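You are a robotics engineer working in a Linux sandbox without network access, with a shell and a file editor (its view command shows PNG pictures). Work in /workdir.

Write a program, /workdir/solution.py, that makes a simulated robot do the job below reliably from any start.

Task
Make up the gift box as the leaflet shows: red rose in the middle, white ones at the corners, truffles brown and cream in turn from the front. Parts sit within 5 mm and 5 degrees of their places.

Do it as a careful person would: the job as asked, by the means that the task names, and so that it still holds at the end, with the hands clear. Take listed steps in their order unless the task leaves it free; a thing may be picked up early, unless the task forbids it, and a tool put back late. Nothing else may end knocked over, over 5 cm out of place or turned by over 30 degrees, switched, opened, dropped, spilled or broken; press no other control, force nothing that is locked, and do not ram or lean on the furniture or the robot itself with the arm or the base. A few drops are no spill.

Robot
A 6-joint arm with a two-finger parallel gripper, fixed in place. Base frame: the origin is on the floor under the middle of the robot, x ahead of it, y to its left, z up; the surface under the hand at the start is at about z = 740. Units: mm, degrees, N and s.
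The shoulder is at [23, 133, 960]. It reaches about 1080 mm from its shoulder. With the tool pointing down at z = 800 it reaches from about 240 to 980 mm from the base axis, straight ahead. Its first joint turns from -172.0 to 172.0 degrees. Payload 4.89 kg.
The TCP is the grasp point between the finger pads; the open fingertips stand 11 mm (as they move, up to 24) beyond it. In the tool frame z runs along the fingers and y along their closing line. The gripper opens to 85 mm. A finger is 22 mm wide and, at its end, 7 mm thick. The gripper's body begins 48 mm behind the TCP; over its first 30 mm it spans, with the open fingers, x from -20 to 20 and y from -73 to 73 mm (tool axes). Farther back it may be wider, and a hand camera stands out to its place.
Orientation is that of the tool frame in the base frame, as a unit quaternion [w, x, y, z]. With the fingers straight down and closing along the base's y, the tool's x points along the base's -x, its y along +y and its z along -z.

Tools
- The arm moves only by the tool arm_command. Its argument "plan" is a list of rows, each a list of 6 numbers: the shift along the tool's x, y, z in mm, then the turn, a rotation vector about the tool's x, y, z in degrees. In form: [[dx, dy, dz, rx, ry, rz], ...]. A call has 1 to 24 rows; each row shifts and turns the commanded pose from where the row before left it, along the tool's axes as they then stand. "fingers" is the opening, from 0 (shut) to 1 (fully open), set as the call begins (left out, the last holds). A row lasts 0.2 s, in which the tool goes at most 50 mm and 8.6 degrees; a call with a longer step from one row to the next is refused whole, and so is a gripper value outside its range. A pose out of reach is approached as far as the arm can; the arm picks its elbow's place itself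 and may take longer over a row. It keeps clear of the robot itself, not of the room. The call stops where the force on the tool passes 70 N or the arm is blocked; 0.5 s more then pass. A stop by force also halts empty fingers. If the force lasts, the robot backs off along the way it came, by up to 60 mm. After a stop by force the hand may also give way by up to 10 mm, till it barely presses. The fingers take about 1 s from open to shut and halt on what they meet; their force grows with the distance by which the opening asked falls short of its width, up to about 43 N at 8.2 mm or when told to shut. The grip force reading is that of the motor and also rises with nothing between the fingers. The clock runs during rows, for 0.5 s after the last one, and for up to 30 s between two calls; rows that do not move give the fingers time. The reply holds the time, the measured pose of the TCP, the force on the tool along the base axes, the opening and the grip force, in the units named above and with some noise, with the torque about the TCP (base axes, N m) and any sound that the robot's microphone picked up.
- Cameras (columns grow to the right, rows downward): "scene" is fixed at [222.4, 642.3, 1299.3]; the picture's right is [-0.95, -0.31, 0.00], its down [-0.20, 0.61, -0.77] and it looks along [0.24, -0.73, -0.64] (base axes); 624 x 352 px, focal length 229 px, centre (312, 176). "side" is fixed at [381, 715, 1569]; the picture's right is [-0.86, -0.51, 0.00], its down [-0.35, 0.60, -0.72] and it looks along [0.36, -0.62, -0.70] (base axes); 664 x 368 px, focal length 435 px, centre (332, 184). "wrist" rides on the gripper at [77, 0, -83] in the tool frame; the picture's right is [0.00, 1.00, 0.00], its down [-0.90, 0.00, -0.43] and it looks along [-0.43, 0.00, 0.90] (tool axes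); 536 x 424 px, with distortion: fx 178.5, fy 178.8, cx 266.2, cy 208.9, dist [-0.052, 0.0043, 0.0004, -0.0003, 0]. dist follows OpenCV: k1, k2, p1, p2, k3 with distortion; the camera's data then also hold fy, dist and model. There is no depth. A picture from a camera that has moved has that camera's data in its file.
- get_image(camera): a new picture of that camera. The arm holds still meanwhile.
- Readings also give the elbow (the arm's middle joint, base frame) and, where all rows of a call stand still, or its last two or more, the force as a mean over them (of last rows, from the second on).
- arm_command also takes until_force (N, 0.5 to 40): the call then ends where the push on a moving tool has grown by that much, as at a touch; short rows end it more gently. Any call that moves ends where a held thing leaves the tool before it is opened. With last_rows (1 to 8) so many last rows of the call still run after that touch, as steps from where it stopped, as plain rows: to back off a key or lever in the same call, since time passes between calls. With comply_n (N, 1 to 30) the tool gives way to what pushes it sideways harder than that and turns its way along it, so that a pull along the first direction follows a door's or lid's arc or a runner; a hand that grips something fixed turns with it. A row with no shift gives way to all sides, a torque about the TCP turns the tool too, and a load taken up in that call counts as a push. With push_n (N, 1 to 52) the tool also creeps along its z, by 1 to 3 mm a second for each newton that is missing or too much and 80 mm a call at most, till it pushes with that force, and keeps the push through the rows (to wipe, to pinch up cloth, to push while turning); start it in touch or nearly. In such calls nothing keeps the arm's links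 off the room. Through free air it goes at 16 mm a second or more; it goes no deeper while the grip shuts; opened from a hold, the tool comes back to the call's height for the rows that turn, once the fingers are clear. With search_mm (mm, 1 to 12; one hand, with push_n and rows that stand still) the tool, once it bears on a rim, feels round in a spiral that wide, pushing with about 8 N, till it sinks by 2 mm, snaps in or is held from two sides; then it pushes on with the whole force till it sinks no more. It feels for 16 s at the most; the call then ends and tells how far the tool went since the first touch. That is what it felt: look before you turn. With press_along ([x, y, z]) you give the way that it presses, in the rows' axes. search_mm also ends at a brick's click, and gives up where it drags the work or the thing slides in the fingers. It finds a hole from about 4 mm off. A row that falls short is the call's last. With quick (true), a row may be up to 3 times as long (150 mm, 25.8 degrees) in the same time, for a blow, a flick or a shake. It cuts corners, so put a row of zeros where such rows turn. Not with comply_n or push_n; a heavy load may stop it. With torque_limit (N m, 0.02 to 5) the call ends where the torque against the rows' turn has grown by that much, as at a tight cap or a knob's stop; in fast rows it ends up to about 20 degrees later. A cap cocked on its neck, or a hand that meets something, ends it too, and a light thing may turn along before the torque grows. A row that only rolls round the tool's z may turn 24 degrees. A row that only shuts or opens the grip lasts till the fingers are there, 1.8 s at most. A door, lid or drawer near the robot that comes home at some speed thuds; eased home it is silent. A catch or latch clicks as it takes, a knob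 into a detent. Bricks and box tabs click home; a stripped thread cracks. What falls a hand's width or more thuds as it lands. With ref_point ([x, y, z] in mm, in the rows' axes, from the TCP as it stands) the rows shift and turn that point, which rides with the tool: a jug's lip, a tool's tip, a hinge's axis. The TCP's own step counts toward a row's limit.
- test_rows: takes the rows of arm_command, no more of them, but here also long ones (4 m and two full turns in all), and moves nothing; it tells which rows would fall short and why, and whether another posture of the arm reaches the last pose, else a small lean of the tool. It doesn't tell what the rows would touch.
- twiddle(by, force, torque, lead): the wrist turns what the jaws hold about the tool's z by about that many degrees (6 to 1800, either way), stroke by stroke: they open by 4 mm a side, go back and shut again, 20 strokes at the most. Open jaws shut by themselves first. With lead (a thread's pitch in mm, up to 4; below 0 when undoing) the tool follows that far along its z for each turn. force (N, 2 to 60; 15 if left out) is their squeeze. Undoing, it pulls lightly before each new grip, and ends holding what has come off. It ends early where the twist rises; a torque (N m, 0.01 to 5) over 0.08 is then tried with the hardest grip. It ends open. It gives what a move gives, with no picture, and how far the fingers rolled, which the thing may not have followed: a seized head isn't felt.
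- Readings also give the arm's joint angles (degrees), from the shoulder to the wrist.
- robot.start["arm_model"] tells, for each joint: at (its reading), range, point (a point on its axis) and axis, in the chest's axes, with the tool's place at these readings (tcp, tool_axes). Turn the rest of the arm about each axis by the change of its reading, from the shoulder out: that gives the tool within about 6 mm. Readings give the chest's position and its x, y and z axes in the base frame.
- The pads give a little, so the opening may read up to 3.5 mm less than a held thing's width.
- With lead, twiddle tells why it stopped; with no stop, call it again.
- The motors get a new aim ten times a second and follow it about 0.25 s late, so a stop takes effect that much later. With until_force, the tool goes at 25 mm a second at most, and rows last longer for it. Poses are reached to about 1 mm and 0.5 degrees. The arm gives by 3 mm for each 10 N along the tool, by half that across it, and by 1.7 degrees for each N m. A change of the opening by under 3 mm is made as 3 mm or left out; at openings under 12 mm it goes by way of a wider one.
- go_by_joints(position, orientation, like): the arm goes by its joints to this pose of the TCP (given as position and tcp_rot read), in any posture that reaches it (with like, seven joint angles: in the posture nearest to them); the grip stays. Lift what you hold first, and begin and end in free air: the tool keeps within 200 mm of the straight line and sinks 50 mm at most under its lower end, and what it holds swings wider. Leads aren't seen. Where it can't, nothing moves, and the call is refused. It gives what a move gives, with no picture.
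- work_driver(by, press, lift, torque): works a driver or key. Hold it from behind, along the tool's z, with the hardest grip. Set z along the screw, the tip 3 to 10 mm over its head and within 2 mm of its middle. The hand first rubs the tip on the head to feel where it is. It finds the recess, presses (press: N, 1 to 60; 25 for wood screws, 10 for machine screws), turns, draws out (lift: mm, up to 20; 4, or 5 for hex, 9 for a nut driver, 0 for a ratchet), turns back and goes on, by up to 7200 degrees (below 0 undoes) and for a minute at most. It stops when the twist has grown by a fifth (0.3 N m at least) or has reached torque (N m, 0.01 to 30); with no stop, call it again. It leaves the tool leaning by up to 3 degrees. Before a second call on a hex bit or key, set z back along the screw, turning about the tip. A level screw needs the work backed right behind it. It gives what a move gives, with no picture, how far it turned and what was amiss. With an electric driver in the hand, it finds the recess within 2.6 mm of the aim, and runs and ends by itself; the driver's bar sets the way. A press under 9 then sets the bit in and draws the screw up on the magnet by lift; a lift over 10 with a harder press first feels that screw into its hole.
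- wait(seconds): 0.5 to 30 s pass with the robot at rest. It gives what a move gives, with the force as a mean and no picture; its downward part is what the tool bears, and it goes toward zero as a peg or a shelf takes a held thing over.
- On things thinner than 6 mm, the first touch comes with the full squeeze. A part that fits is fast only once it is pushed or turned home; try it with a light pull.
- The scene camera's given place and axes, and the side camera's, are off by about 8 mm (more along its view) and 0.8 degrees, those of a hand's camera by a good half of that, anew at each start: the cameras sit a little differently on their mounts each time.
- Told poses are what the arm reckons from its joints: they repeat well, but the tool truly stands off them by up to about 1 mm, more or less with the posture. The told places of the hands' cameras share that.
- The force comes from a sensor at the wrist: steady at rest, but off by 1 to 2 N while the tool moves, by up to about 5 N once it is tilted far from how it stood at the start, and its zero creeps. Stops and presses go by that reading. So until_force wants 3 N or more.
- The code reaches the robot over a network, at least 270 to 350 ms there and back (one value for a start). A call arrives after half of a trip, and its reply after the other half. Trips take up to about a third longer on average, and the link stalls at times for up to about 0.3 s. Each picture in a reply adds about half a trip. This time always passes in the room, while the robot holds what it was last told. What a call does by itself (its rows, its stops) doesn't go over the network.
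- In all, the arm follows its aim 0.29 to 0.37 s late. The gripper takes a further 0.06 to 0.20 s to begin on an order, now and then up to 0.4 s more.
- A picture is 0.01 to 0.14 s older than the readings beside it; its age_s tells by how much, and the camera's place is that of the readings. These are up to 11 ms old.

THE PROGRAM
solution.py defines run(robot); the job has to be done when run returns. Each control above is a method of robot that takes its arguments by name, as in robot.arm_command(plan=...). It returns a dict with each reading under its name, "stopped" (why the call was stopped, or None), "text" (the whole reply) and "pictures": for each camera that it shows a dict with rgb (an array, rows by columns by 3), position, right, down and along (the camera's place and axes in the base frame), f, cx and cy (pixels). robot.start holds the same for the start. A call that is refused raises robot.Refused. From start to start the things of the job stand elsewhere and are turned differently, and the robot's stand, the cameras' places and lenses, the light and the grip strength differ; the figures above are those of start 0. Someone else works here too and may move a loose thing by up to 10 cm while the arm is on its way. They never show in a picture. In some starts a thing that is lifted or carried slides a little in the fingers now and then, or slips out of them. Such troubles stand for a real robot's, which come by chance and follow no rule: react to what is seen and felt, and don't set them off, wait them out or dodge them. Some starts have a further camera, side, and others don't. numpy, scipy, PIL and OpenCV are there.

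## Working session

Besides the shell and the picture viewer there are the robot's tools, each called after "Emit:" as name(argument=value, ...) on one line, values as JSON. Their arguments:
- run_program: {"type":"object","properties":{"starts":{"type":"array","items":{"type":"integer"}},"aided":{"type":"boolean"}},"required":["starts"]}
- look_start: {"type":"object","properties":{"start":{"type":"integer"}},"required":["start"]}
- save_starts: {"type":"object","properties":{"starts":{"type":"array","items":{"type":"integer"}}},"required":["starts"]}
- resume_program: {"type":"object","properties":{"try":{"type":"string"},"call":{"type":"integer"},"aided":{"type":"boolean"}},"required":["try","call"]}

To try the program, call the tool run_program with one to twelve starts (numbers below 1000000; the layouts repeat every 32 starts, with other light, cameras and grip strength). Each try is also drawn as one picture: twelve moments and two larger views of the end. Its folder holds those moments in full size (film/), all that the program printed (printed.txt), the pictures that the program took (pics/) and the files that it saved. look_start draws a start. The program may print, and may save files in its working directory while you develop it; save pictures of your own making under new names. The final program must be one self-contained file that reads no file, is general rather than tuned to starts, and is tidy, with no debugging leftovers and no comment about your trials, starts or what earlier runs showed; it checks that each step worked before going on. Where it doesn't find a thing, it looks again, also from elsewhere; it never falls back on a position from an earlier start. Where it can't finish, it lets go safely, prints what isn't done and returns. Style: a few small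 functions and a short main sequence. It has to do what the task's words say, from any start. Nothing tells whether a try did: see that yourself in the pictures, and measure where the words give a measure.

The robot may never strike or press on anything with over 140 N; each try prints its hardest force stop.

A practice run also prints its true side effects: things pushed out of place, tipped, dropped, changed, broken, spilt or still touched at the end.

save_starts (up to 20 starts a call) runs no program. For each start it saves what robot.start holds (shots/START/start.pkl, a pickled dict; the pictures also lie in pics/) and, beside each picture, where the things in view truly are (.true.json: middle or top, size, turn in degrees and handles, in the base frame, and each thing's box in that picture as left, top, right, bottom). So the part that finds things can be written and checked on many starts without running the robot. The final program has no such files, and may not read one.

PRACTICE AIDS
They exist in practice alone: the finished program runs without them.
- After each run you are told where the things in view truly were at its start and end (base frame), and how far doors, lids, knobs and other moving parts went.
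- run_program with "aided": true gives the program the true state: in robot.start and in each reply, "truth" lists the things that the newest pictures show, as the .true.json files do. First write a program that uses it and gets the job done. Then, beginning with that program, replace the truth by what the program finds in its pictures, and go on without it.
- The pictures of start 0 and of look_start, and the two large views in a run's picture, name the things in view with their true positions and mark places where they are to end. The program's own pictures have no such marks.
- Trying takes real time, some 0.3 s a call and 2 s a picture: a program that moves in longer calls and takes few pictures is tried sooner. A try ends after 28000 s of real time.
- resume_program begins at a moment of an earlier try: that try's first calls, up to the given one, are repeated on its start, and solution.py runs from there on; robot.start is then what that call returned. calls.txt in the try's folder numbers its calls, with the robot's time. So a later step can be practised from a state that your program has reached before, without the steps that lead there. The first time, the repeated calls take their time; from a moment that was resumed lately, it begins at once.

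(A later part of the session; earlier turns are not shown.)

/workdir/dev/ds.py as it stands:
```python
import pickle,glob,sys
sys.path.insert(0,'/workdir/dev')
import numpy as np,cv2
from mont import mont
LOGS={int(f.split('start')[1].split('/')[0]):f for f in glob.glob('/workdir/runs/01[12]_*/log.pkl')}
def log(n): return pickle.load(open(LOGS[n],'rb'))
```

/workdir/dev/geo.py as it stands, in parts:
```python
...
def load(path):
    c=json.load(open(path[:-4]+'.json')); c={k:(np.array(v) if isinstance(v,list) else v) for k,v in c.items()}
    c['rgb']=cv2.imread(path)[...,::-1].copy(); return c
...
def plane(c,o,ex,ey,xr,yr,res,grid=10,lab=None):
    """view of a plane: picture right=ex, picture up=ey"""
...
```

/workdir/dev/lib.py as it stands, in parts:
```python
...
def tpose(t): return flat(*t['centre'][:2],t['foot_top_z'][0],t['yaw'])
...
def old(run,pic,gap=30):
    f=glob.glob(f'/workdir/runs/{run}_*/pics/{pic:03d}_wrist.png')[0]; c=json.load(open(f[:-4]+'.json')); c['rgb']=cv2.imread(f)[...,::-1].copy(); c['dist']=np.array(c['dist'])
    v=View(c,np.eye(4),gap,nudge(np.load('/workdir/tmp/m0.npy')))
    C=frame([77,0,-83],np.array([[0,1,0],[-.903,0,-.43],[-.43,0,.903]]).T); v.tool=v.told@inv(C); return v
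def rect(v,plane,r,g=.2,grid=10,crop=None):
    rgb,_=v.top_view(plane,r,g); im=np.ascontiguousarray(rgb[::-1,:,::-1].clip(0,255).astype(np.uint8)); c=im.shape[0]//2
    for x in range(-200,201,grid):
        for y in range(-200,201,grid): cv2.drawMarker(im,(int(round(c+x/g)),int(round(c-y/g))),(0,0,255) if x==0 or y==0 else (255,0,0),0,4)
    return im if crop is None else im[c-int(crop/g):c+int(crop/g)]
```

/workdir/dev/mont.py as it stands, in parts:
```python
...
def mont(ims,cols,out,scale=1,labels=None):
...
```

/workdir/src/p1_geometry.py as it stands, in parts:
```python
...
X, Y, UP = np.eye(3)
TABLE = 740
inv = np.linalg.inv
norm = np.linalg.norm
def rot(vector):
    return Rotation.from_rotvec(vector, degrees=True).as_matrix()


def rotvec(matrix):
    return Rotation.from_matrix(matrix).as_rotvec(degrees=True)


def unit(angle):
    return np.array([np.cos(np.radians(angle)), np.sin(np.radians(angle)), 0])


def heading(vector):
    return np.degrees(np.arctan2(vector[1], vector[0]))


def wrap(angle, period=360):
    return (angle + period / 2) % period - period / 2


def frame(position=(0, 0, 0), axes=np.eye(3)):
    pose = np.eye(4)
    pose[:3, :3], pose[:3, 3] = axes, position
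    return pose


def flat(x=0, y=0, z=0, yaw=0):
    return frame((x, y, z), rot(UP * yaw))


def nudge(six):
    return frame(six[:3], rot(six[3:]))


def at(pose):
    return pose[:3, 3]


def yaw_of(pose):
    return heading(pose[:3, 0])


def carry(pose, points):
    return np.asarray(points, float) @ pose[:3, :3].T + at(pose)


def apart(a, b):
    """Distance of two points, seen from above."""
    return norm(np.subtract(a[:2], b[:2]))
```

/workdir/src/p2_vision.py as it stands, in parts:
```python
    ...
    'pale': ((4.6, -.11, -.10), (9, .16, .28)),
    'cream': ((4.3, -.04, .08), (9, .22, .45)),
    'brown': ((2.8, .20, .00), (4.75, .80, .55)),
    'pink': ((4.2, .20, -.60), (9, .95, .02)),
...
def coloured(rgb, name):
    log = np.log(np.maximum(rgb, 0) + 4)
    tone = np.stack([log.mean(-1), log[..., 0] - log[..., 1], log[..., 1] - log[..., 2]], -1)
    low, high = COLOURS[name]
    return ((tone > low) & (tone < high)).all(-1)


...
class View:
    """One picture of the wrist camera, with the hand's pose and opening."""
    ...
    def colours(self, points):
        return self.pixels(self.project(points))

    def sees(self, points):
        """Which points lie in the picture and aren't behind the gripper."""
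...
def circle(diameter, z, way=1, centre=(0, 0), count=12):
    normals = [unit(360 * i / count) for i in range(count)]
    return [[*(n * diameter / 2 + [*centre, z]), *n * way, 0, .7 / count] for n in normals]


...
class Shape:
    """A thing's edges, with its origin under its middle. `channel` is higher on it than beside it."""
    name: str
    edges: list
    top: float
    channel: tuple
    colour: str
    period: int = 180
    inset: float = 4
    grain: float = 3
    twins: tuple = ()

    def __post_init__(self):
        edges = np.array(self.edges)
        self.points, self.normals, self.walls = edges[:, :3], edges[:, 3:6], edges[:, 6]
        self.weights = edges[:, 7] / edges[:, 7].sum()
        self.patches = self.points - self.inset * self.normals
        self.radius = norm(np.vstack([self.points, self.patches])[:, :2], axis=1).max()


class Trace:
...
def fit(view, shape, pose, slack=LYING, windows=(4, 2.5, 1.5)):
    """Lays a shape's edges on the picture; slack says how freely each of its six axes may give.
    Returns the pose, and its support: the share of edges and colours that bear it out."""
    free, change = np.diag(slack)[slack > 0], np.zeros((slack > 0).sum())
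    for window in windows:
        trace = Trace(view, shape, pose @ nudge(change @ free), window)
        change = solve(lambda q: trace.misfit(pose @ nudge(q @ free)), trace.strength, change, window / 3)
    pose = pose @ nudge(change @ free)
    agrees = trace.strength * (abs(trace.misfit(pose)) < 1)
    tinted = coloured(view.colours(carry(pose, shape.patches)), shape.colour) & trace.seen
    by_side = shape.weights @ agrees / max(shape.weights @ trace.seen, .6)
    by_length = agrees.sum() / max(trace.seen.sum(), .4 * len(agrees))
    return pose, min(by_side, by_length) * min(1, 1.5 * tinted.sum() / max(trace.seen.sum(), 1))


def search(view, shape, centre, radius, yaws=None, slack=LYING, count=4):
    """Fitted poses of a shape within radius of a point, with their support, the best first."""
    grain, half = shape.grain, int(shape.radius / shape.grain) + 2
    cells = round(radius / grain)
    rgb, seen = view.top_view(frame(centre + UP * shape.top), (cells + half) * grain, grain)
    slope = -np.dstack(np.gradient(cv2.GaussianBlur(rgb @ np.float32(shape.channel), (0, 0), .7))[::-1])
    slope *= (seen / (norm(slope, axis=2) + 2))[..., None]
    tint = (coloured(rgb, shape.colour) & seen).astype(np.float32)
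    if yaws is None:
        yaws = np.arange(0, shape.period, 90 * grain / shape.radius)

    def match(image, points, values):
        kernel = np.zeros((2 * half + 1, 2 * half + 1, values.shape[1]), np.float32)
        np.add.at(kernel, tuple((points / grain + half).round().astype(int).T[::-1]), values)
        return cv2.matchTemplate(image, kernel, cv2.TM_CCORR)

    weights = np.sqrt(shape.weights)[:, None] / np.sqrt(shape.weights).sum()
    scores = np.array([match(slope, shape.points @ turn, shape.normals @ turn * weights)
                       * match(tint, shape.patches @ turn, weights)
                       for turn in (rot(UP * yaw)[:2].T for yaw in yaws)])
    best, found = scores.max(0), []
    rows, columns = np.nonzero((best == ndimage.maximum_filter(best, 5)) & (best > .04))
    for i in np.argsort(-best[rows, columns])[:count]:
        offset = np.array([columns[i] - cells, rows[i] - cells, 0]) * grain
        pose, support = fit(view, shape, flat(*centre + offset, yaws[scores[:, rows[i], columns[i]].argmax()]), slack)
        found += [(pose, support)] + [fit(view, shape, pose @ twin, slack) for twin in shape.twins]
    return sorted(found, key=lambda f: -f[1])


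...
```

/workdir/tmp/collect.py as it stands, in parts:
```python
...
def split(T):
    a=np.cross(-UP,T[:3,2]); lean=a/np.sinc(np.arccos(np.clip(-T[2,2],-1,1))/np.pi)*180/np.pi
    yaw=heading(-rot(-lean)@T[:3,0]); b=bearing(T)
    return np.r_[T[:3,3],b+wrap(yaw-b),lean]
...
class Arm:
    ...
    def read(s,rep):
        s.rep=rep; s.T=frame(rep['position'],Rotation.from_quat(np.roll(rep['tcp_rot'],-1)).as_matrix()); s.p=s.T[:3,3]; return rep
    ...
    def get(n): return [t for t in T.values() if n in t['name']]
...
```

View /workdir/tmp/a.png

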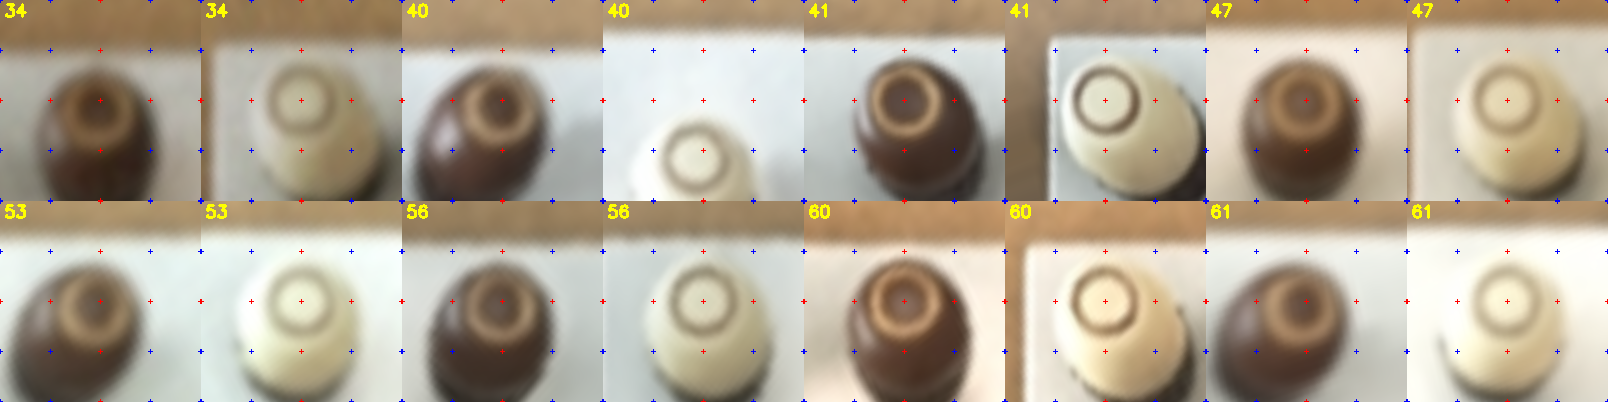

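```bash
cd /workdir; python3 - <<'E'
s=open('src/p2_vision.py').read()
s=s.replace("    twins: tuple = ()\n","    twins: tuple = ()\n    patches: object = None\n")
s=s.replace("        self.patches = self.points - self.inset * self.normals\n","        self.patches = np.array(self.patches or self.points - self.inset * self.normals)[:, :3]\n")
s=s.replace("    tinted = coloured(view.colours(carry(pose, shape.patches)), shape.colour) & trace.seen\n","    patches = carry(pose, shape.patches)\n    tinted = coloured(view.colours(patches), shape.colour)[view.sees(patches)]\n")
s=s.replace("min(1, 1.5 * tinted.sum() / max(trace.seen.sum(), 1))","min(1, 1.5 * tinted.sum() / max(len(tinted), 1))")
s=s.replace("match(tint, shape.patches @ turn, weights)","match(tint, shape.patches @ turn, np.array([[1 / len(shape.patches)]]))")
open('src/p2_vision.py','w').write(s)
s=open('src/p3_parts.py').read()
a=s.index('BROWN'); b=s.index('CARD =')
s=s[:a]+'''RING = circle(14.6, 30) + circle(9.6, 30, -1)
BROWN = Shape('brown truffle', RING, 30, (1, 0, -.8), 'brown', 1, grain=1, patches=circle(4, 30))
CREAM = Shape('cream truffle', RING, 30, (0, -.5, -.5), 'pale', 1, grain=1, patches=circle(4, 30))
'''+s[b:]
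open('src/p3_parts.py','w').write(s)
s=open('src/p2_vision.py').read()
s=s.replace("    'cream': ((4.3, -.04, .08), (9, .22, .45)),\n","").replace("'brown': ((2.8, .20, .00), (4.75, .80, .55))","'brown': ((2.8, .10, .00), (4.85, .80, .55))")
open('src/p2_vision.py','w').write(s)
E
python3 tmp/t10.py | tail -8
cat > tmp/t13.py <<'E'
exec(open('dev/lib.py').read())
M=pickle.load(open('tmp/mounts.pkl','rb')); ims=[];lab=[]
for n in sorted(LOGS):
    L=log(n); l=L[3]; v=View(l[3],l[1],l[2],M[n]); b=tpose([t for t in l[4] if 'box' in t['name']][0])
    ims.append(rect(v,b@flat(40,130,0),380,2,50)); lab.append(n)
mont(ims,4,'tmp/a.png',1,lab)
def truths(n):
    tr={}
    for f in glob.glob(f'shots/{n}/pics/*.true.json'):
        J=json.load(open(f)); J=J if isinstance(J,list) else J.get('things',J)
        for t in J: tr[(t['name'],tuple(t['centre']))]=t
    return list(tr.values())
im=np.full((560,1100,3),255,np.uint8)
for n in range(32):
    T=truths(n); b=tpose([t for t in T if 'box' in t['name']][0])
    for t in T:
        q=inv(b)@tpose(t); w,d=t['size'][:2]; P=carry(q,[[w/2,d/2,0],[-w/2,d/2,0],[-w/2,-d/2,0],[w/2,-d/2,0]])
        col={'bar':(0,160,0),'rose':(200,0,200),'insert':(0,190,220),'liner':(0,0,0)}.get(t['name'].split()[-1],(0,0,255))
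        cv2.polylines(im,[(P[:,:2]*[.8,-.8]+[450,330]).astype(np.int32)],True,col,1)
for x in range(-500,801,100):
    for y in range(-200,401,100): cv2.drawMarker(im,(int(450+.8*x),int(330-.8*y)),(255,0,0),0,9)
cv2.imwrite('tmp/b.png',im)
E
python3 tmp/t13.py
```

```text
34 plate 0.97/0.58 brown [-29  -1]0.66 [43 13]0.45 [-3 20]0.13 cream [-87   0]1.00 [ -19 -144]0.58 [  -6 -137]0.48 card [-32.8   1.3] 1.00/0.59
40 plate 1.00/0.55 brown [-30   0]0.86 [28  0]0.71 [  64 -125]0.35 cream [-90 -13]0.96 [16 -5]0.42 [-88 -38]0.42 card [33.1  0.1] 1.00/0.72
41 plate 0.96/0.57 brown [-29   0]1.00 [29 -1]1.00 [37 -9]0.37 cream [-87   0]1.00 [ 87 -21]1.00 [ -64 -135]0.43 card [-32.8   0.9] 0.92/0.88
47 plate 1.00/0.52 brown [-29   1]0.92 [29  0]0.75 [-37  -7]0.39 cream [-87   1]1.00 [87  1]1.00 [ -32 -108]0.57 card [-32.8   0.3] 1.00/0.65
53 plate 0.97/0.62 brown [-28   0]0.75 [ 41 -18]0.63 [ 31 -23]0.37 cream [-86   0]1.00 [87  0]0.76 [-77  73]0.44 card [33.   0.6] 1.00/0.77
56 plate 1.00/0.60 brown [29 -1]1.00 [-28  -1]1.00 [ 92 -97]0.39 cream [-87  -1]1.00 [87 -1]0.92 [ -64 -120]0.52 card [32.7  0.6] 0.92/0.45
60 plate 1.00/0.61 brown [41 -6]1.00 [-29   0]1.00 [-20  -6]0.39 cream [-87   0]1.00 [87  0]1.00 [ -16 -131]0.54 card [33.1  0.4] 1.00/0.80
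61 plate 1.00/0.59 brown [-29   0]0.75 [ 53 -90]0.36 [-27 -10]0.25 cream [-87   1]1.00 [87  1]0.77 [-105 -119]0.58 card [32.9  0.7] 0.75/0.56
```

View /workdir/tmp/a.png

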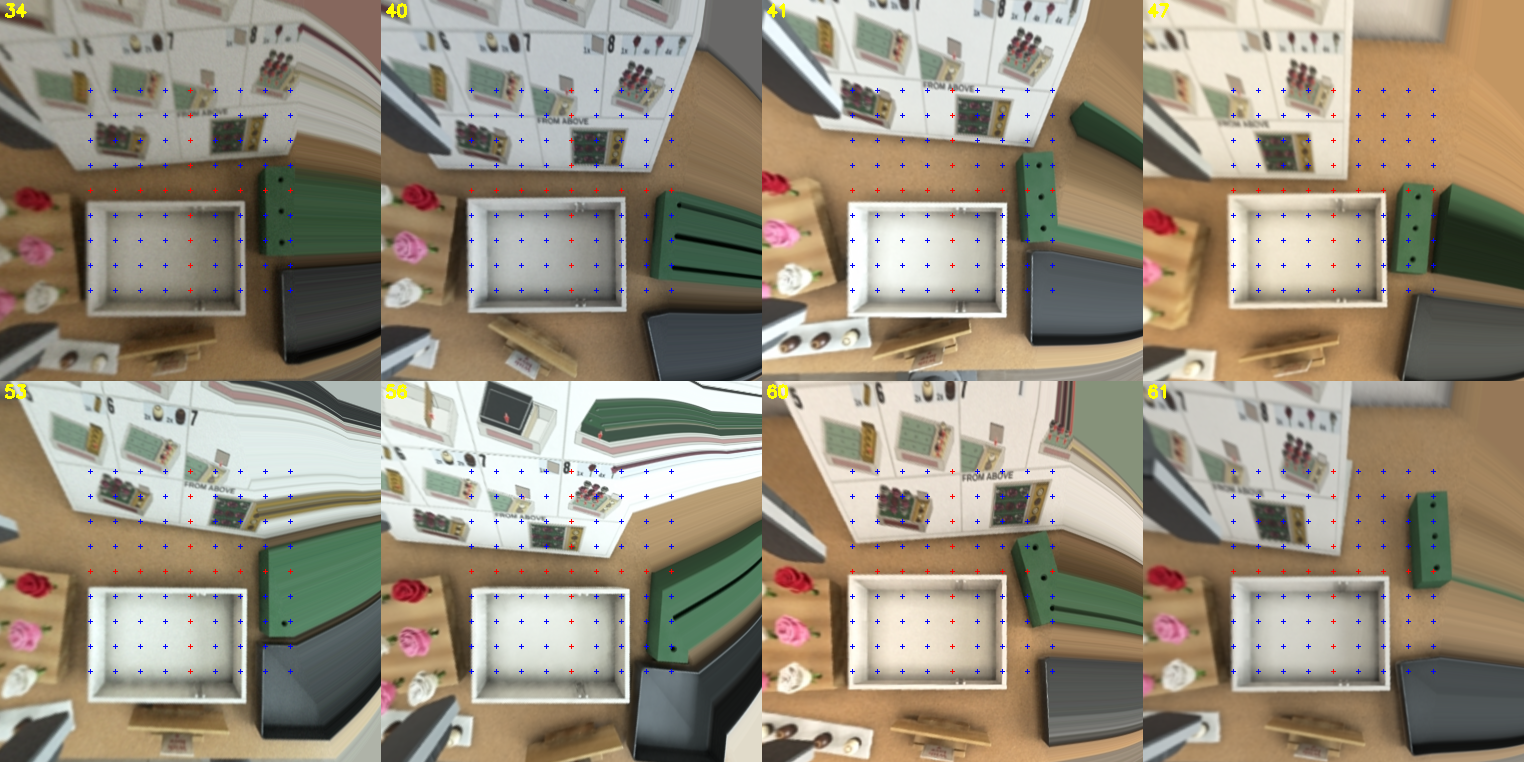

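View /workdir/tmp/b.png

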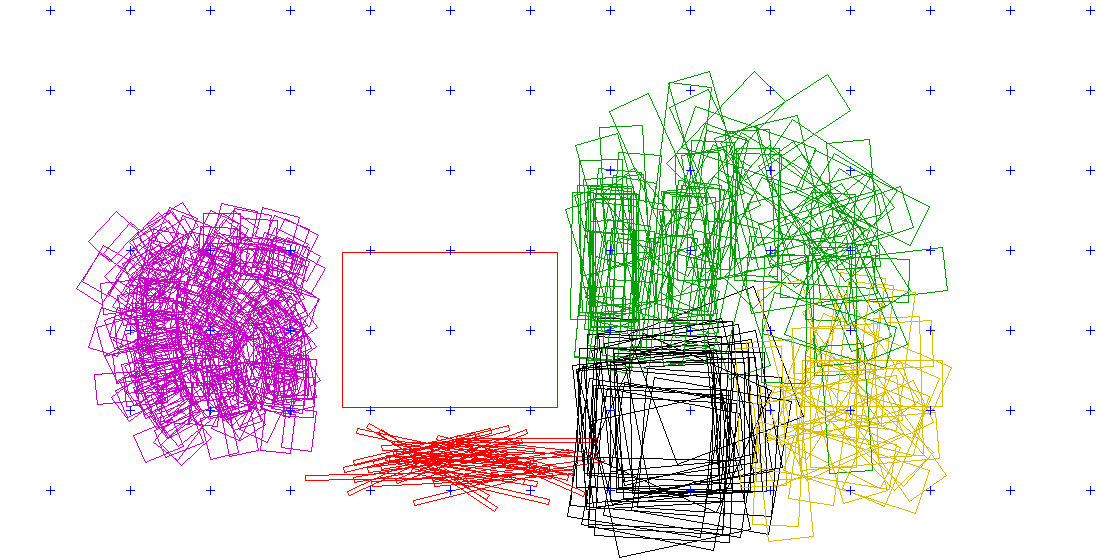

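```bash
cd /workdir; cat > tmp/t14.py <<'E'
exec(open('dev/lib.py').read())
ims=[];lab=[]
for p in (224,227,231,247,250,254,270,273,276):
    im=cv2.imread(f'runs/008_start0/pics/{p}_wrist.png'); ims.append(cv2.resize(im[175:260,236:296],None,fx=3,fy=3,interpolation=cv2.INTER_CUBIC)); lab.append(p)
mont(ims,9,'tmp/a.png',1,lab)
ims=[]
for r,p in (('006',46),('006',69),('007',64),('007',95)):
    im=cv2.imread(f'runs/{r}_start0/pics/{p:03d}_wrist.png'); ims.append(cv2.resize(im[50:280,130:450],None,fx=2.5,fy=2.5,interpolation=cv2.INTER_CUBIC))
mont(ims,2,'tmp/b.png')
E
python3 tmp/t14.py
```

```text
(no output)
```

View /workdir/tmp/a.png

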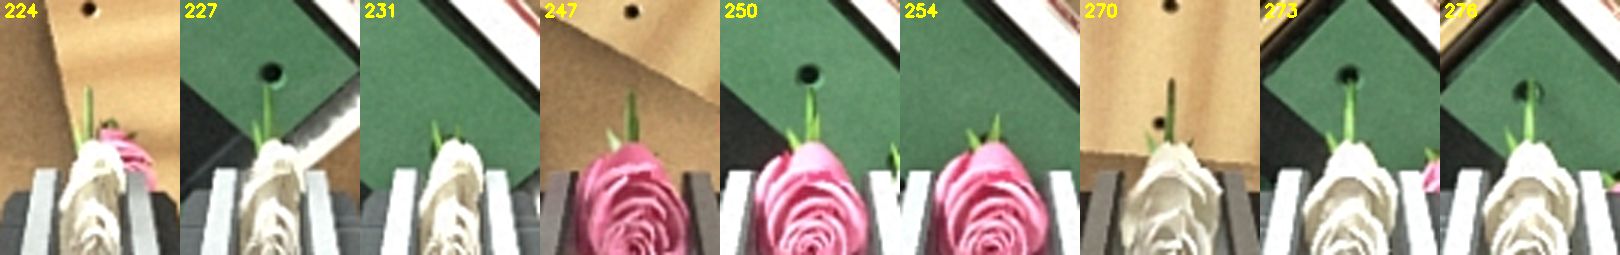

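View /workdir/tmp/b.png

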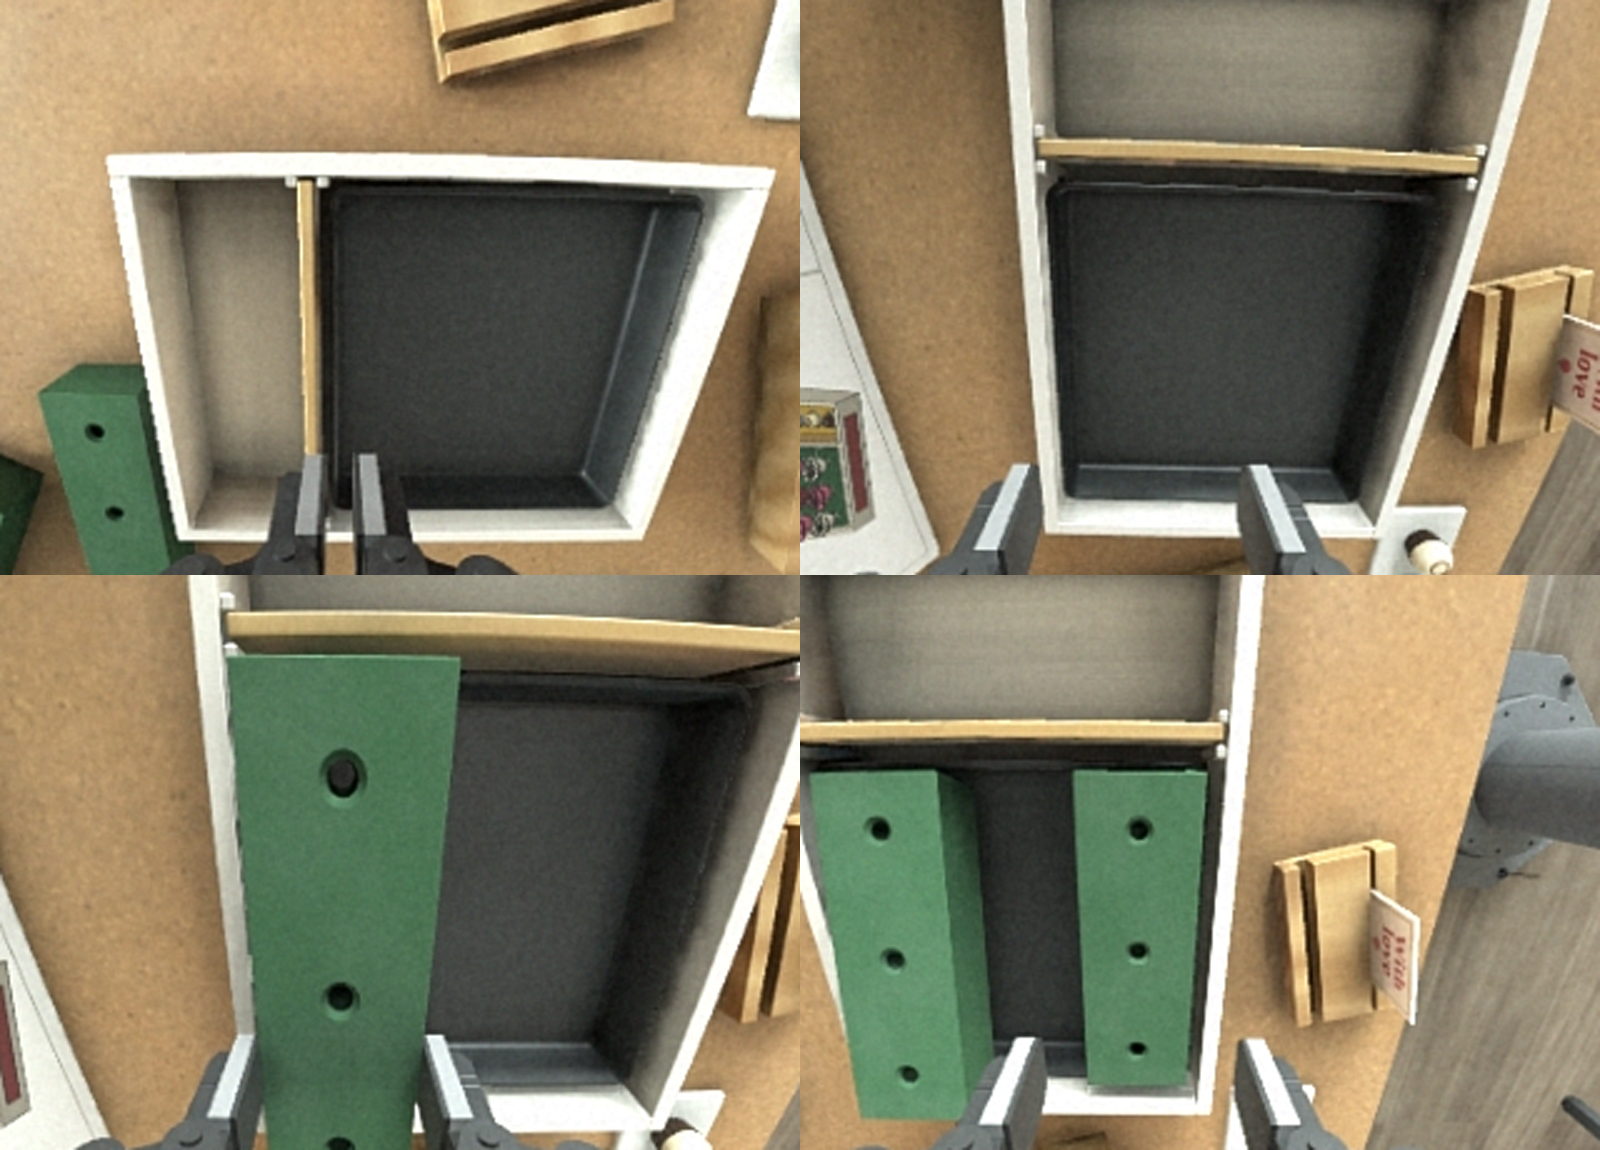

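```bash
cd /workdir; python3 - <<'E'
import pickle,numpy as np
for n in (0,1,8,24,29,13):
    s=pickle.load(open(f'shots/{n}/start.pkl','rb'))
    if n==0: print([k for k in s]); print(s['arm_model'])
    m=s['arm_model']; J=m['joints'] if 'joints' in m else m
    print(n,s['chest position'],[np.round(j['point']).tolist() for j in J][:2] if isinstance(J,list) else '')
print({tuple(np.round(pickle.load(open(f'shots/{n}/start.pkl','rb'))['chest position'])) for n in range(32)})
E
head -30 runs/012_start56/calls.txt; df -h /workdir | tail -1
```

```text
['stopped', 'text', 'time', 'position', 'tcp_rot', 'wrist_force', 'moment', 'finger_gap', 'grasp_force', 'joint angles', 'elbow', 'chest position', 'chest axes', 'pictures', 'arm_model']
{'at': [15.41, 6.68, 0.0, 91.72, 98.48, 90.03, 15.33], 'range': [[-170.0, 170.0], [-95.0, 112.0], [0.0, 0.0], [2.0, 164.0], [-66.0, 273.0], [-170.0, 170.0], [-175.0, 175.0]], 'point': [[60.0, 0.0, 0.0], [23.3, 133.0, 0.0], [23.3, 133.0, 0.0], [105.8, 19.9, 422.1], [479.7, 122.9, 364.9], [445.9, 245.3, 364.9], [542.5, 271.9, 265.0]], 'axis': [[0.0, 0.0, 1.0], [-0.2657, 0.9641, 0.0], [0.0, 0.0, 0.0], [-0.2657, 0.9641, 0.0], [0.2657, -0.9641, 0.0], [-0.9641, -0.2657, -0.0015], [0.0016, -0.0002, -1.0]], 'slides': [False, False, False, False, False, False, False], 'tcp': [542.7, 271.9, 123.0], 'tool_axes': [[-1.0, -0.0012, -0.0016], [-0.0012, 1.0, -0.0002], [0.0016, -0.0002, -1.0]]}
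0 [0.1, -0.0, 960.1] 
1 [-0.0, -0.1, 960.1] 
8 [0.0, 0.0, 960.0] 
24 [0.1, -0.0, 959.8] 
29 [0.0, -0.1, 960.0] 
13 [-0.2, 0.0, 959.9] 
{(np.float64(0.0), np.float64(-0.0), np.float64(960.0))}
1 3.3 s arm_command
2 3.6 s get_image
3 8.8 s arm_command
4 9.2 s get_image
5 11.7 s arm_command
6 12.1 s get_image
7 14.7 s arm_command
8 15.0 s get_image
9 17.4 s arm_command
10 17.8 s get_image
11 20.3 s arm_command
12 20.6 s get_image
13 24.2 s arm_command
14 25.4 s arm_command
15 25.8 s get_image
16 28.2 s arm_command
17 28.5 s get_image
18 32.5 s arm_command
19 32.8 s get_image
20 35.6 s arm_command
21 36.0 s get_image
22 37.6 s arm_command
23 37.9 s get_image
24 41.1 s arm_command
25 41.5 s get_image
26 44.2 s arm_command
27 44.6 s get_image
28 47.4 s arm_command
29 47.7 s get_image
30 53.7 s arm_command
/dev/vda        252G  2.0G   80G   3% /
```

```bash
cd /workdir; cat > src/p2_vision.py <<'E'
# ---------------------------------------------------------------- vision

# Ranges of mean log brightness, log(red / green) and log(green / blue).
COLOURS = {
    'white': ((4.75, -.11, -.10), (9, .11, .19)),
    'pale': ((4.5, -.11, -.10), (9, .16, .32)),
    'black': ((0, -.22, -.18), (4.65, .10, .16)),
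    'green': ((3.2, -.80, .10), (5.0, -.25, .60)),
    'gold': ((3.8, -.02, .56), (9, .32, 1.5)),
    'wood': ((4.5, .00, .17), (9, .27, .62)),
    'brown': ((2.8, .10, .00), (4.85, .80, .55)),
    'pink': ((4.2, .20, -.60), (9, .95, .02)),
    'red': ((3.0, .95, -.80), (9, 3.0, .50)),
}

# How far a fit may readily shift and turn a thing, along and about its own axes.
LYING = np.array([4, 4, 0, 0, 0, 4.])
FREE = np.array([4, 4, 6, 0, 0, 4.])
KNOWN = np.array([.7, .7, 0, 0, 0, .4])


def tones(rgb):
    log = np.log(np.maximum(rgb, 0) + 4)
    return np.stack([log.mean(-1), log[..., 0] - log[..., 1], log[..., 1] - log[..., 2]], -1)


def coloured(rgb, name):
    low, high = COLOURS[name]
    tone = tones(rgb)
    return ((tone > low) & (tone < high)).all(-1)


def blur(image, sigma):
    return cv2.GaussianBlur(np.float32(image), (0, 0), sigma)


def fingertip(gap):
    """How far the fingertips stand beyond the TCP."""
    return np.interp(gap, [0, 25, 40, 55, 70, 85], [24.3, 24.1, 22.8, 20.2, 16.6, 11.1])


def solve(errors, weights, guess, scale):
    """Least squares that discounts errors over scale and keeps unknowns that nothing fixes near zero."""
    error, eye = errors(guess), np.eye(len(guess))
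    slope = np.array([errors(guess + 1e-3 * axis) - error for axis in eye]).T / 1e-3
    step = np.zeros(len(guess))
    for _ in range(8):
        weighted = slope.T * weights / (1 + ((error + slope @ step) / scale) ** 2)
        step = -np.linalg.solve(weighted @ slope + eye, weighted @ error + guess)
    return guess + step


class View:
    """One picture of the wrist camera, with the hand's pose and opening."""

    def __init__(self, picture, tool, gap, mount):
        self.rgb = blur(picture['rgb'], .6)
        self.covered = np.zeros(self.rgb.shape[:2], np.uint8)
        axes = rot(rotvec(np.array([picture[k] for k in ('right', 'down', 'along')]).T))
        self.told = frame(picture['position'], axes)
        self.pose, self.tool, self.gap = self.told @ mount, tool, gap
        self.focal = np.array([picture['f'], picture['fy']])
        self.middle = np.array([picture['cx'], picture['cy']])
        self.dist = picture['dist']

    def project(self, points):
        local = carry(inv(self.pose), points)
        xy = np.clip(local[..., :2] / np.maximum(local[..., 2:], 1), -3, 3)
        k1, k2, p1, p2, k3 = self.dist
        r2 = (xy ** 2).sum(-1, keepdims=True)
        scale = 1 + r2 * (k1 + r2 * (k2 + r2 * k3)) + 2 * (p1 * xy[..., 1:] + p2 * xy[..., :1])
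        return (xy * scale + r2 * [p2, p1]) * self.focal + self.middle

    def pixels(self, uv):
        rows = uv.reshape(len(uv), -1, 2).astype(np.float32)
        rgb = cv2.remap(self.rgb, rows, None, cv2.INTER_CUBIC, borderMode=cv2.BORDER_REPLICATE)
        return rgb.reshape(*uv.shape[:-1], 3)

    def cover(self, points):
        """Marks what lies behind a body with these corners as unseen."""
        cv2.fillConvexPoly(self.covered, cv2.convexHull(self.project(points).astype(np.int32)), 1)
        self.covered = cv2.dilate(self.covered, np.ones((5, 5), np.uint8))

    def sees(self, points):
        """Which points lie in the picture, neither covered nor behind the gripper."""
        uv = self.project(points)
        within = np.clip(uv, 3, np.array(self.covered.shape[::-1]) - 4)
        clear = (uv == within).all(-1) & (self.covered[within[..., 1].astype(int), within[..., 0].astype(int)] == 0)
        eye = at(inv(self.tool) @ self.pose)
        ray = carry(inv(self.tool), points) - eye
        share = (12 - eye[0]) / np.minimum(ray[..., 0], -1e-3)
        y, z = eye[1] + share * ray[..., 1], eye[2] + share * ray[..., 2]
        between = (abs(y) * 1.3 < self.gap / 2 - 1) & (z > -25)
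        return clear & ((z > fingertip(self.gap) + 3) | between | (share > 1))

    def top_view(self, plane, radius, grain):
        """The picture laid onto a square of a plane: colours, which are seen, and their places in the plane."""
        steps = np.arange(-round(radius / grain), round(radius / grain) + 1) * grain
        places = np.dstack(np.meshgrid(steps, steps, 0))
        points = carry(plane, places)
        return self.pixels(self.project(points)), self.sees(points), places


class Trace:
    """The picture's edges next to those of a shape. A wall that faces the camera ends at its foot."""

    def __init__(self, view, shape, pose, window):
        facing = ((at(inv(pose) @ view.pose) - shape.points) * shape.normals).sum(1) > 0
        self.view, self.points = view, shape.points - np.outer(shape.walls * facing, UP)
        self.seen = view.sees(carry(pose, self.points))
        uv = view.project(carry(pose, self.points))
        along = view.project(carry(pose, self.points + .5 * np.cross(UP, shape.normals))) - uv
        along /= norm(along, axis=1, keepdims=True) + 1e-9
        outward = view.project(carry(pose, self.points + .5 * shape.normals)) - uv
        self.across = along[:, ::-1] * [1, -1]
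        self.across *= np.sign((outward * self.across).sum(1, keepdims=True))
        steps = np.arange(-window - 1, window + 1.01, .25)
        line = uv[:, None] + steps[:, None] * self.across[:, None]
        profile = sum(view.pixels(line + k * along[:, None]) for k in (-.8, 0, .8)) @ shape.channel / 3
        fall, steps = profile[:, :-6] - profile[:, 6:], steps[3:-3]
        best = (fall * (1 - .3 * (steps / window) ** 2))[:, 1:-1].argmax(1) + 1
        a, b, c = (fall[np.arange(len(fall)), best + k] for k in (-1, 0, 1))
        offset = steps[best] + .25 * np.clip((c - a) / np.maximum(4 * b - 2 * a - 2 * c, 1e-6), -2, 2)
        self.uv = uv + offset[:, None] * self.across
        self.strength = np.clip(b / 5 - .4, 0, 1) * self.seen

    def misfit(self, pose):
        return ((self.view.project(carry(pose, self.points)) - self.uv) * self.across).sum(1)


@dataclass(eq=False)
class Shape:
    """A thing's edges, with its origin under its middle. `channel` is higher on it than beside it."""
    edges: list
    top: float
    channel: tuple
    colour: str
    period: int = 180       # the turn after which it looks the same
    inset: float = 4        # how far inside the edges its colour is checked, unless `spots` are given
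    spots: list = None
    grain: float = 3        # mm to a cell of the search
    twins: tuple = ()       # poses that look almost the same

    def __post_init__(self):
        edges = np.array(self.edges)
        self.points, self.normals, self.walls = edges[:, :3], edges[:, 3:6], edges[:, 6]
        self.weights = edges[:, 7] / edges[:, 7].sum()
        self.patches = np.array(self.spots or self.points - self.inset * self.normals)[:, :3]
        self.radius = norm(self.points[:, :2], axis=1).max()

    def fit(self, view, pose, slack=LYING, windows=(4, 2.5, 1.5)):
        """Lays the edges on the picture. Gives the pose and its support: the share of edges that bear it out."""
        free, change = np.diag(slack)[slack > 0], np.zeros((slack > 0).sum())
        for window in windows:
            trace = Trace(view, self, pose @ nudge(change @ free), window)
            change = solve(lambda q: trace.misfit(pose @ nudge(q @ free)), trace.strength, change, window / 3)
        pose = pose @ nudge(change @ free)
        agrees = trace.strength * (abs(trace.misfit(pose)) < 1)
        by_side = self.weights @ agrees / max(self.weights @ trace.seen, .45)
        by_length = agrees.sum() / max(trace.seen.sum(), .3 * len(agrees))
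        patches = carry(pose, self.patches)
        tinted = coloured(view.pixels(view.project(patches)), self.colour)[view.sees(patches)]
        return pose, min(by_side, by_length) * min(1, 1.5 * tinted.sum() / max(len(tinted), 1))

    def search(self, view, base, radius, spread=None, slack=LYING, count=4):
        """Fitted poses and their support, the best first, around a pose and turned from it by up to spread."""
        grain, half = self.grain, int(self.radius / self.grain) + 2
        rgb, seen, places = view.top_view(base @ flat(z=self.top), radius + half * grain, grain)
        slope = -np.dstack(np.gradient(blur(rgb @ self.channel, .7))[::-1])
        slope *= (seen / (norm(slope, axis=2) + 2))[..., None]
        tint = np.float32(coloured(rgb, self.colour) & seen)
        weights = np.sqrt(self.weights)[:, None] / np.sqrt(self.weights).sum()

        def match(image, points, values):
            kernel = np.zeros((2 * half + 1, 2 * half + 1, values.shape[1]), np.float32)
            np.add.at(kernel, tuple((points / grain + half).round().astype(int).T[::-1]), values)
            return cv2.matchTemplate(image, kernel, cv2.TM_CCORR)

        spread = self.period / 2 if spread is None else min(spread, self.period / 2)
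        steps = int(spread * self.radius / grain / 90 + .5)
        yaws = np.arange(-steps, steps + 1) * spread / max(steps, 1)
        scores = np.array([match(slope, self.points @ turn, self.normals @ turn * weights)
                           * match(tint, self.patches @ turn, np.array([[1 / len(self.patches)]]))
                           for turn in (rot(UP * yaw)[:2].T for yaw in yaws)])
        best, found = scores.max(0), []
        rows, columns = np.nonzero((best == ndimage.maximum_filter(best, 5)) & (best > .04))
        for i in np.argsort(-best[rows, columns])[:count]:
            yaw = yaws[scores[:, rows[i], columns[i]].argmax()]
            pose, support = self.fit(view, base @ flat(*places[rows[i] + half, columns[i] + half], yaw), slack)
            found += [(pose, support)] + [self.fit(view, pose @ twin, slack) for twin in self.twins]
        return sorted(found, key=lambda f: -f[1])


class Head(Shape):
    """A rose, found as a blob of its colour. Its x runs along the head's longer side."""

    def search(self, view, base, radius, **_):
        rgb, seen, places = view.top_view(base @ flat(z=self.top), radius + 36, self.grain)
        mask = ndimage.binary_closing(coloured(rgb, self.colour), iterations=2)
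        mask = ndimage.binary_opening(ndimage.binary_fill_holes(mask), iterations=2) & seen
        density = blur(mask, 11 / self.grain) - blur(mask, 24 / self.grain)
        found = []
        for spot in places[(density == ndimage.maximum_filter(density, 15)) & (density > .2)]:
            for _ in range(4):
                distance = norm(places - spot, axis=2)
                head = places[mask & (distance < 30)]
                spot = head.mean(0)
            spread, axes = np.linalg.eigh(np.cov(head[:, :2].T))
            short, long = 4 * np.sqrt(spread)
            around = (mask | ~seen)[(distance > 31) & (distance < 35)].mean()
            if 29 < short < 50 and 38 < long < 62 and norm(spot) < radius:
                found.append((base @ flat(*spot, heading(axes[:, 1])), 1 - 2 * around))
        return sorted(found, key=lambda f: -f[1])


def edge(middle, normal, length, wall=0):
    """Probes along a straight edge: point, outward normal, height of the wall below, weight."""
    count = max(int(length / 7), 3)
    return [[*(middle + t * np.cross(UP, normal)), *normal, wall, 1 / count]
            for t in np.linspace(-length / 2, length / 2, count)]


def rectangle(width, depth, z, wall=0, way=1, corner=3, sides=(X, -X, Y, -Y)):
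    """The edges of a block's top, or with way -1 of an opening."""
    size = np.array([width, depth, 0])
    return [probe for n in sides for probe in
            edge(n * size / 2 + UP * z, n * way, max(size.sum() - abs(n) @ size - 2 * corner, .5), wall)]


def circle(diameter, z, way=1, centre=(0, 0), count=12):
    normals = [unit(360 * i / count) for i in range(count)]
    return [[*(n * diameter / 2 + [*centre, z]), *n * way, 0, .7 / count] for n in normals]


def stem_tip(view, length):
    """The end of a held rose's stem in the tool frame, or None: the far end of a thin yellow-green line."""
    rgb, _, places = view.top_view(view.tool @ flat(z=length), 30, .5)
    tone = tones(rgb)
    ridge = tone[..., 2] - ndimage.grey_opening(tone[..., 2], size=(17, 1))
    labels, _ = ndimage.label((ridge > .09) & (tone[..., 1] < .08) & (tone[..., 2] > .35))
    stems = [places[labels == i + 1] for i, (_, span) in enumerate(ndimage.find_objects(labels))
             if span.stop - span.start > 16]
    if not stems:
        return None
    stem = max(stems, key=lambda s: s[:, 0].max())
    end = stem[:, 0].max()
    return np.array([end - 1.5, stem[stem[:, 0] > end - 5, 1].mean(), length])


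def calibrate(views, shape, poses):
    """The camera's offset on its mount and a thing's pose, from views of it and its rough pose in each."""
    start, guess = flat(*at(poses[0])[:2], TABLE, yaw_of(poses[0])), np.zeros(10)

    def unpack(q):
        mount = nudge(q[:6] * [8, 8, 8, .8, .8, .8])
        for view in views:
            view.pose = view.told @ mount
        return mount, start @ flat(10 * q[6], 10 * q[7], 0, 2 * q[8]), q[9]

    def errors(q):
        _, pose, bloom = unpack(q)
        return np.concatenate([t.misfit(pose) + bloom for t in traces])

    for scale in (8, 2, .7, .4):
        traces = [Trace(view, shape, pose, 3) for view, pose in zip(views, poses)]
        guess = solve(errors, np.concatenate([t.strength for t in traces]), guess, scale)
        mount, pose, _ = unpack(guess)
        poses = [pose] * len(views)
    return mount, pose


E
cat > src/p3_arm.py <<'E'
# ---------------------------------------------------------------- the arm

AXIS = np.array([60., 0, 960])      # the first joint, at the shoulder's height
CAMERA = np.array([77., 0, -83])    # in the tool frame


class Trouble(Exception):
    """A step didn't go as it should."""


def hand(position, yaw, lean=(0, 0, 0)):
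    """A pose of the TCP with the fingers down, closing across yaw, and the camera behind them."""
    return frame(position, rot(lean) @ rot(UP * yaw) @ np.diag([-1., 1, -1]))


def posture(pose):
    """The first joint's angle at a pose, and the span from the shoulder to the forearm's end."""
    wrist = at(pose) - 242 * pose[:3, 2] - AXIS
    bearing = heading(wrist) - np.degrees(np.arcsin(134 / max(norm(wrist[:2]), 134)))
    side = unit(bearing + 90)
    link = np.cross(side, pose[:3, 2])
    return bearing, norm(wrist - 134 * side + 100 * link / norm(link))


def reachable(pose):
    """Within the arm's length, and short of the mast behind it."""
    bearing, span = posture(pose)
    return abs(bearing) < 110 and span < 808


def hard_way(pose):
    """The heading in which a pose lies out of reach: outward, or round towards the mast."""
    bearing = posture(pose)[0]
    return heading(at(pose) - AXIS) + 90 * np.sign(bearing) * (abs(bearing) >= 110)


def leaned(pose):
    """The pose with the least lean that the arm needs to get there."""
    axis = -unit(hard_way(pose) + 90)
    poses = (frame(at(pose), rot(angle * axis) @ pose[:3, :3]) for angle in range(45))
    return next((p for p in poses if reachable(p)), pose)


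def coordinates(pose):
    """Position, yaw and lean, with the yaw counted so that the last joint stays in its range."""
    axis = np.cross(-UP, pose[:3, 2])
    lean = np.degrees(axis / np.sinc(np.arccos(np.clip(-pose[2, 2], -1, 1)) / np.pi))
    bearing = posture(pose)[0]
    return np.r_[at(pose), bearing + wrap(heading(-rot(-lean) @ pose[:3, 0]) - bearing), lean]


def twist(pose):
    """About the last joint's angle at a pose."""
    return posture(pose)[0] - coordinates(pose)[3]


def clearance(pose, gap, points):
    """The least distance from the hand to things that stand up to these points."""
    x, y, z = carry(inv(pose), points).T
    up = fingertip(gap) - z
    half_width = np.minimum(gap / 2 + np.interp(up, [6, 8, 38, 60], [7, 12.5, 12.5, 40]), 75)
    half_depth = np.interp(-z, [30, 48, 78, 80], [11, 20, 20, 40])
    to_fingers = np.maximum.reduce([abs(x) - half_depth, abs(y) - half_width, -up])
    to_camera = np.maximum(np.hypot(x - CAMERA[0], y) - 32, z - CAMERA[2] - 22)
    return np.minimum(to_fingers, to_camera).min()


class Arm:
    def __init__(self, robot):
        self.robot, self.mount = robot, np.eye(4)
        self.read(robot.start)

    def read(self, reply):
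        self.pose = frame(reply['position'], Rotation.from_quat(np.roll(reply['tcp_rot'], -1)).as_matrix())
        self.gap, self.squeeze = reply['finger_gap'], reply['grasp_force']
        return reply

    def move(self, *goals, step=42, **options):
        """Goes straight through the goals. Tells whether nothing stopped it."""
        marks, path = [coordinates(p) for p in (self.pose, *goals)], [self.pose]
        for a, b in zip(marks, marks[1:]):
            turn = abs(b[3] - a[3]) + norm(b[4:] - a[4:])
            count = int(max(norm(b[:3] - a[:3]) / step, turn / 8)) + 1
            path += [hand(q[:3], q[3], q[4:]) for q in np.linspace(a, b, count + 1)[1:]]
        rows = [np.r_[at(d), rotvec(d[:3, :3])].tolist() for d in (inv(a) @ b for a, b in zip(path, path[1:]))]
        return not any(self.read(self.robot.arm_command(plan=rows[i:i + 24], **options))['stopped']
                       for i in range(0, len(rows), 24))

    def go(self, *goals, **options):
        """A move through free air, which has to arrive."""
        if not self.move(*goals, **options) or norm(at(self.pose) - at(goals[-1])) > 12:
            raise Trouble('the arm fell short of its goal')

    def travel(self, goal, height, **options):
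        """Up to a safe height, across and down to the goal."""
        if apart(at(self.pose), at(goal)) < 25 and abs(twist(goal) - twist(self.pose)) < 25:
            return self.go(goal, **options)
        ends = [leaned(shifted(p, UP * (height - p[2, 3]))) for p in (self.pose, goal) if p[2, 3] < height - 1]
        self.go(*ends, goal, **options)

    def settle(self, goal):
        """Takes up what a move has left over."""
        for _ in range(3):
            error = inv(self.pose) @ goal
            if norm(at(error)[:2]) < .3 and norm(at(error)) < 1.5 and norm(rotvec(error[:3, :3])) < .3:
                return
            self.go(goal, step=10)

    def lower(self, goal, step=2.5, force=4):
        """Goes slowly until it touches something. Gives the height that is left."""
        self.move(goal, step=step, until_force=force)
        return self.pose[2, 3] - goal[2, 3]

    def rise(self, height, step=42):
        self.go(leaned(shifted(self.pose, UP * height)), step=step)

    def grip(self, gap):
        self.read(self.robot.arm_command(plan=[[0.] * 6], fingers=gap / 85))

    def look(self):
        return View(self.robot.get_image(camera='wrist')['pictures']['wrist'], self.pose, self.gap, self.mount)

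    def look_at(self, point, height, yaw=None, off=5, lean=0):
        """A picture from over a point, or from as near as the arm gets. The point lies off degrees ahead."""
        if yaw is None:
            yaw = heading(point) + np.clip(wrap(coordinates(self.pose)[3] - heading(point)), -160, 140)
        axes = hand(point, yaw, lean * unit(yaw))[:3, :3]
        pose = frame(point - axes @ (height * rot(-off * Y)[:, 2] + CAMERA), axes)
        while not reachable(pose):
            pose = shifted(pose, -5 * unit(hard_way(pose)))
        self.travel(pose, TABLE + 160)
        return self.look()


E
python3 - <<'E'
s=open('/workdir/src/p1_geometry.py').read()
s=s.replace('''def at(pose):''','''def shifted(pose, vector):
    return frame(at(pose) + vector, pose[:3, :3])


def at(pose):''')
open('/workdir/src/p1_geometry.py','w').write(s)
E
rm src/p3_parts.py; cat > tmp/t15.py <<'E'
exec(open('dev/lib.py').read())
ims=[];lab=[]
for p in (224,227,247,250,270,273,276):
    v=old('008',p); t=stem_tip(v,93); print(p,t)
    rgb,_,pl=v.top_view(v.tool@flat(z=93),30,.5); tone=tones(rgb); ridge=tone[...,2]-ndimage.grey_opening(tone[...,2],size=(17,1))
    a=cv2.resize(rgb[...,::-1].clip(0,255).astype(np.uint8),None,fx=2,fy=2); b=cv2.resize(np.uint8(np.clip(ridge*500,0,255)),None,fx=2,fy=2)
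    if t is not None: cv2.circle(a,(int(121+4*t[0]),int(121+4*t[1])),2,(0,0,255),-1)
    ims.append(np.vstack([a,cv2.cvtColor(b,8)])); lab.append(p)
mont(ims,7,'tmp/a.png',1,lab)
E
python3 tmp/t15.py
```

```text
224 [-0.5 -0.3 93. ]
227 [ 1.   -1.07 93.  ]
247 [-1.    0.13 93.  ]
250 [ 0.5   0.13 93.  ]
270 [-2.5   0.12 93.  ]
273 [28.5  15.53 93.  ]
276 [ 20.5  -20.98  93.  ]
```

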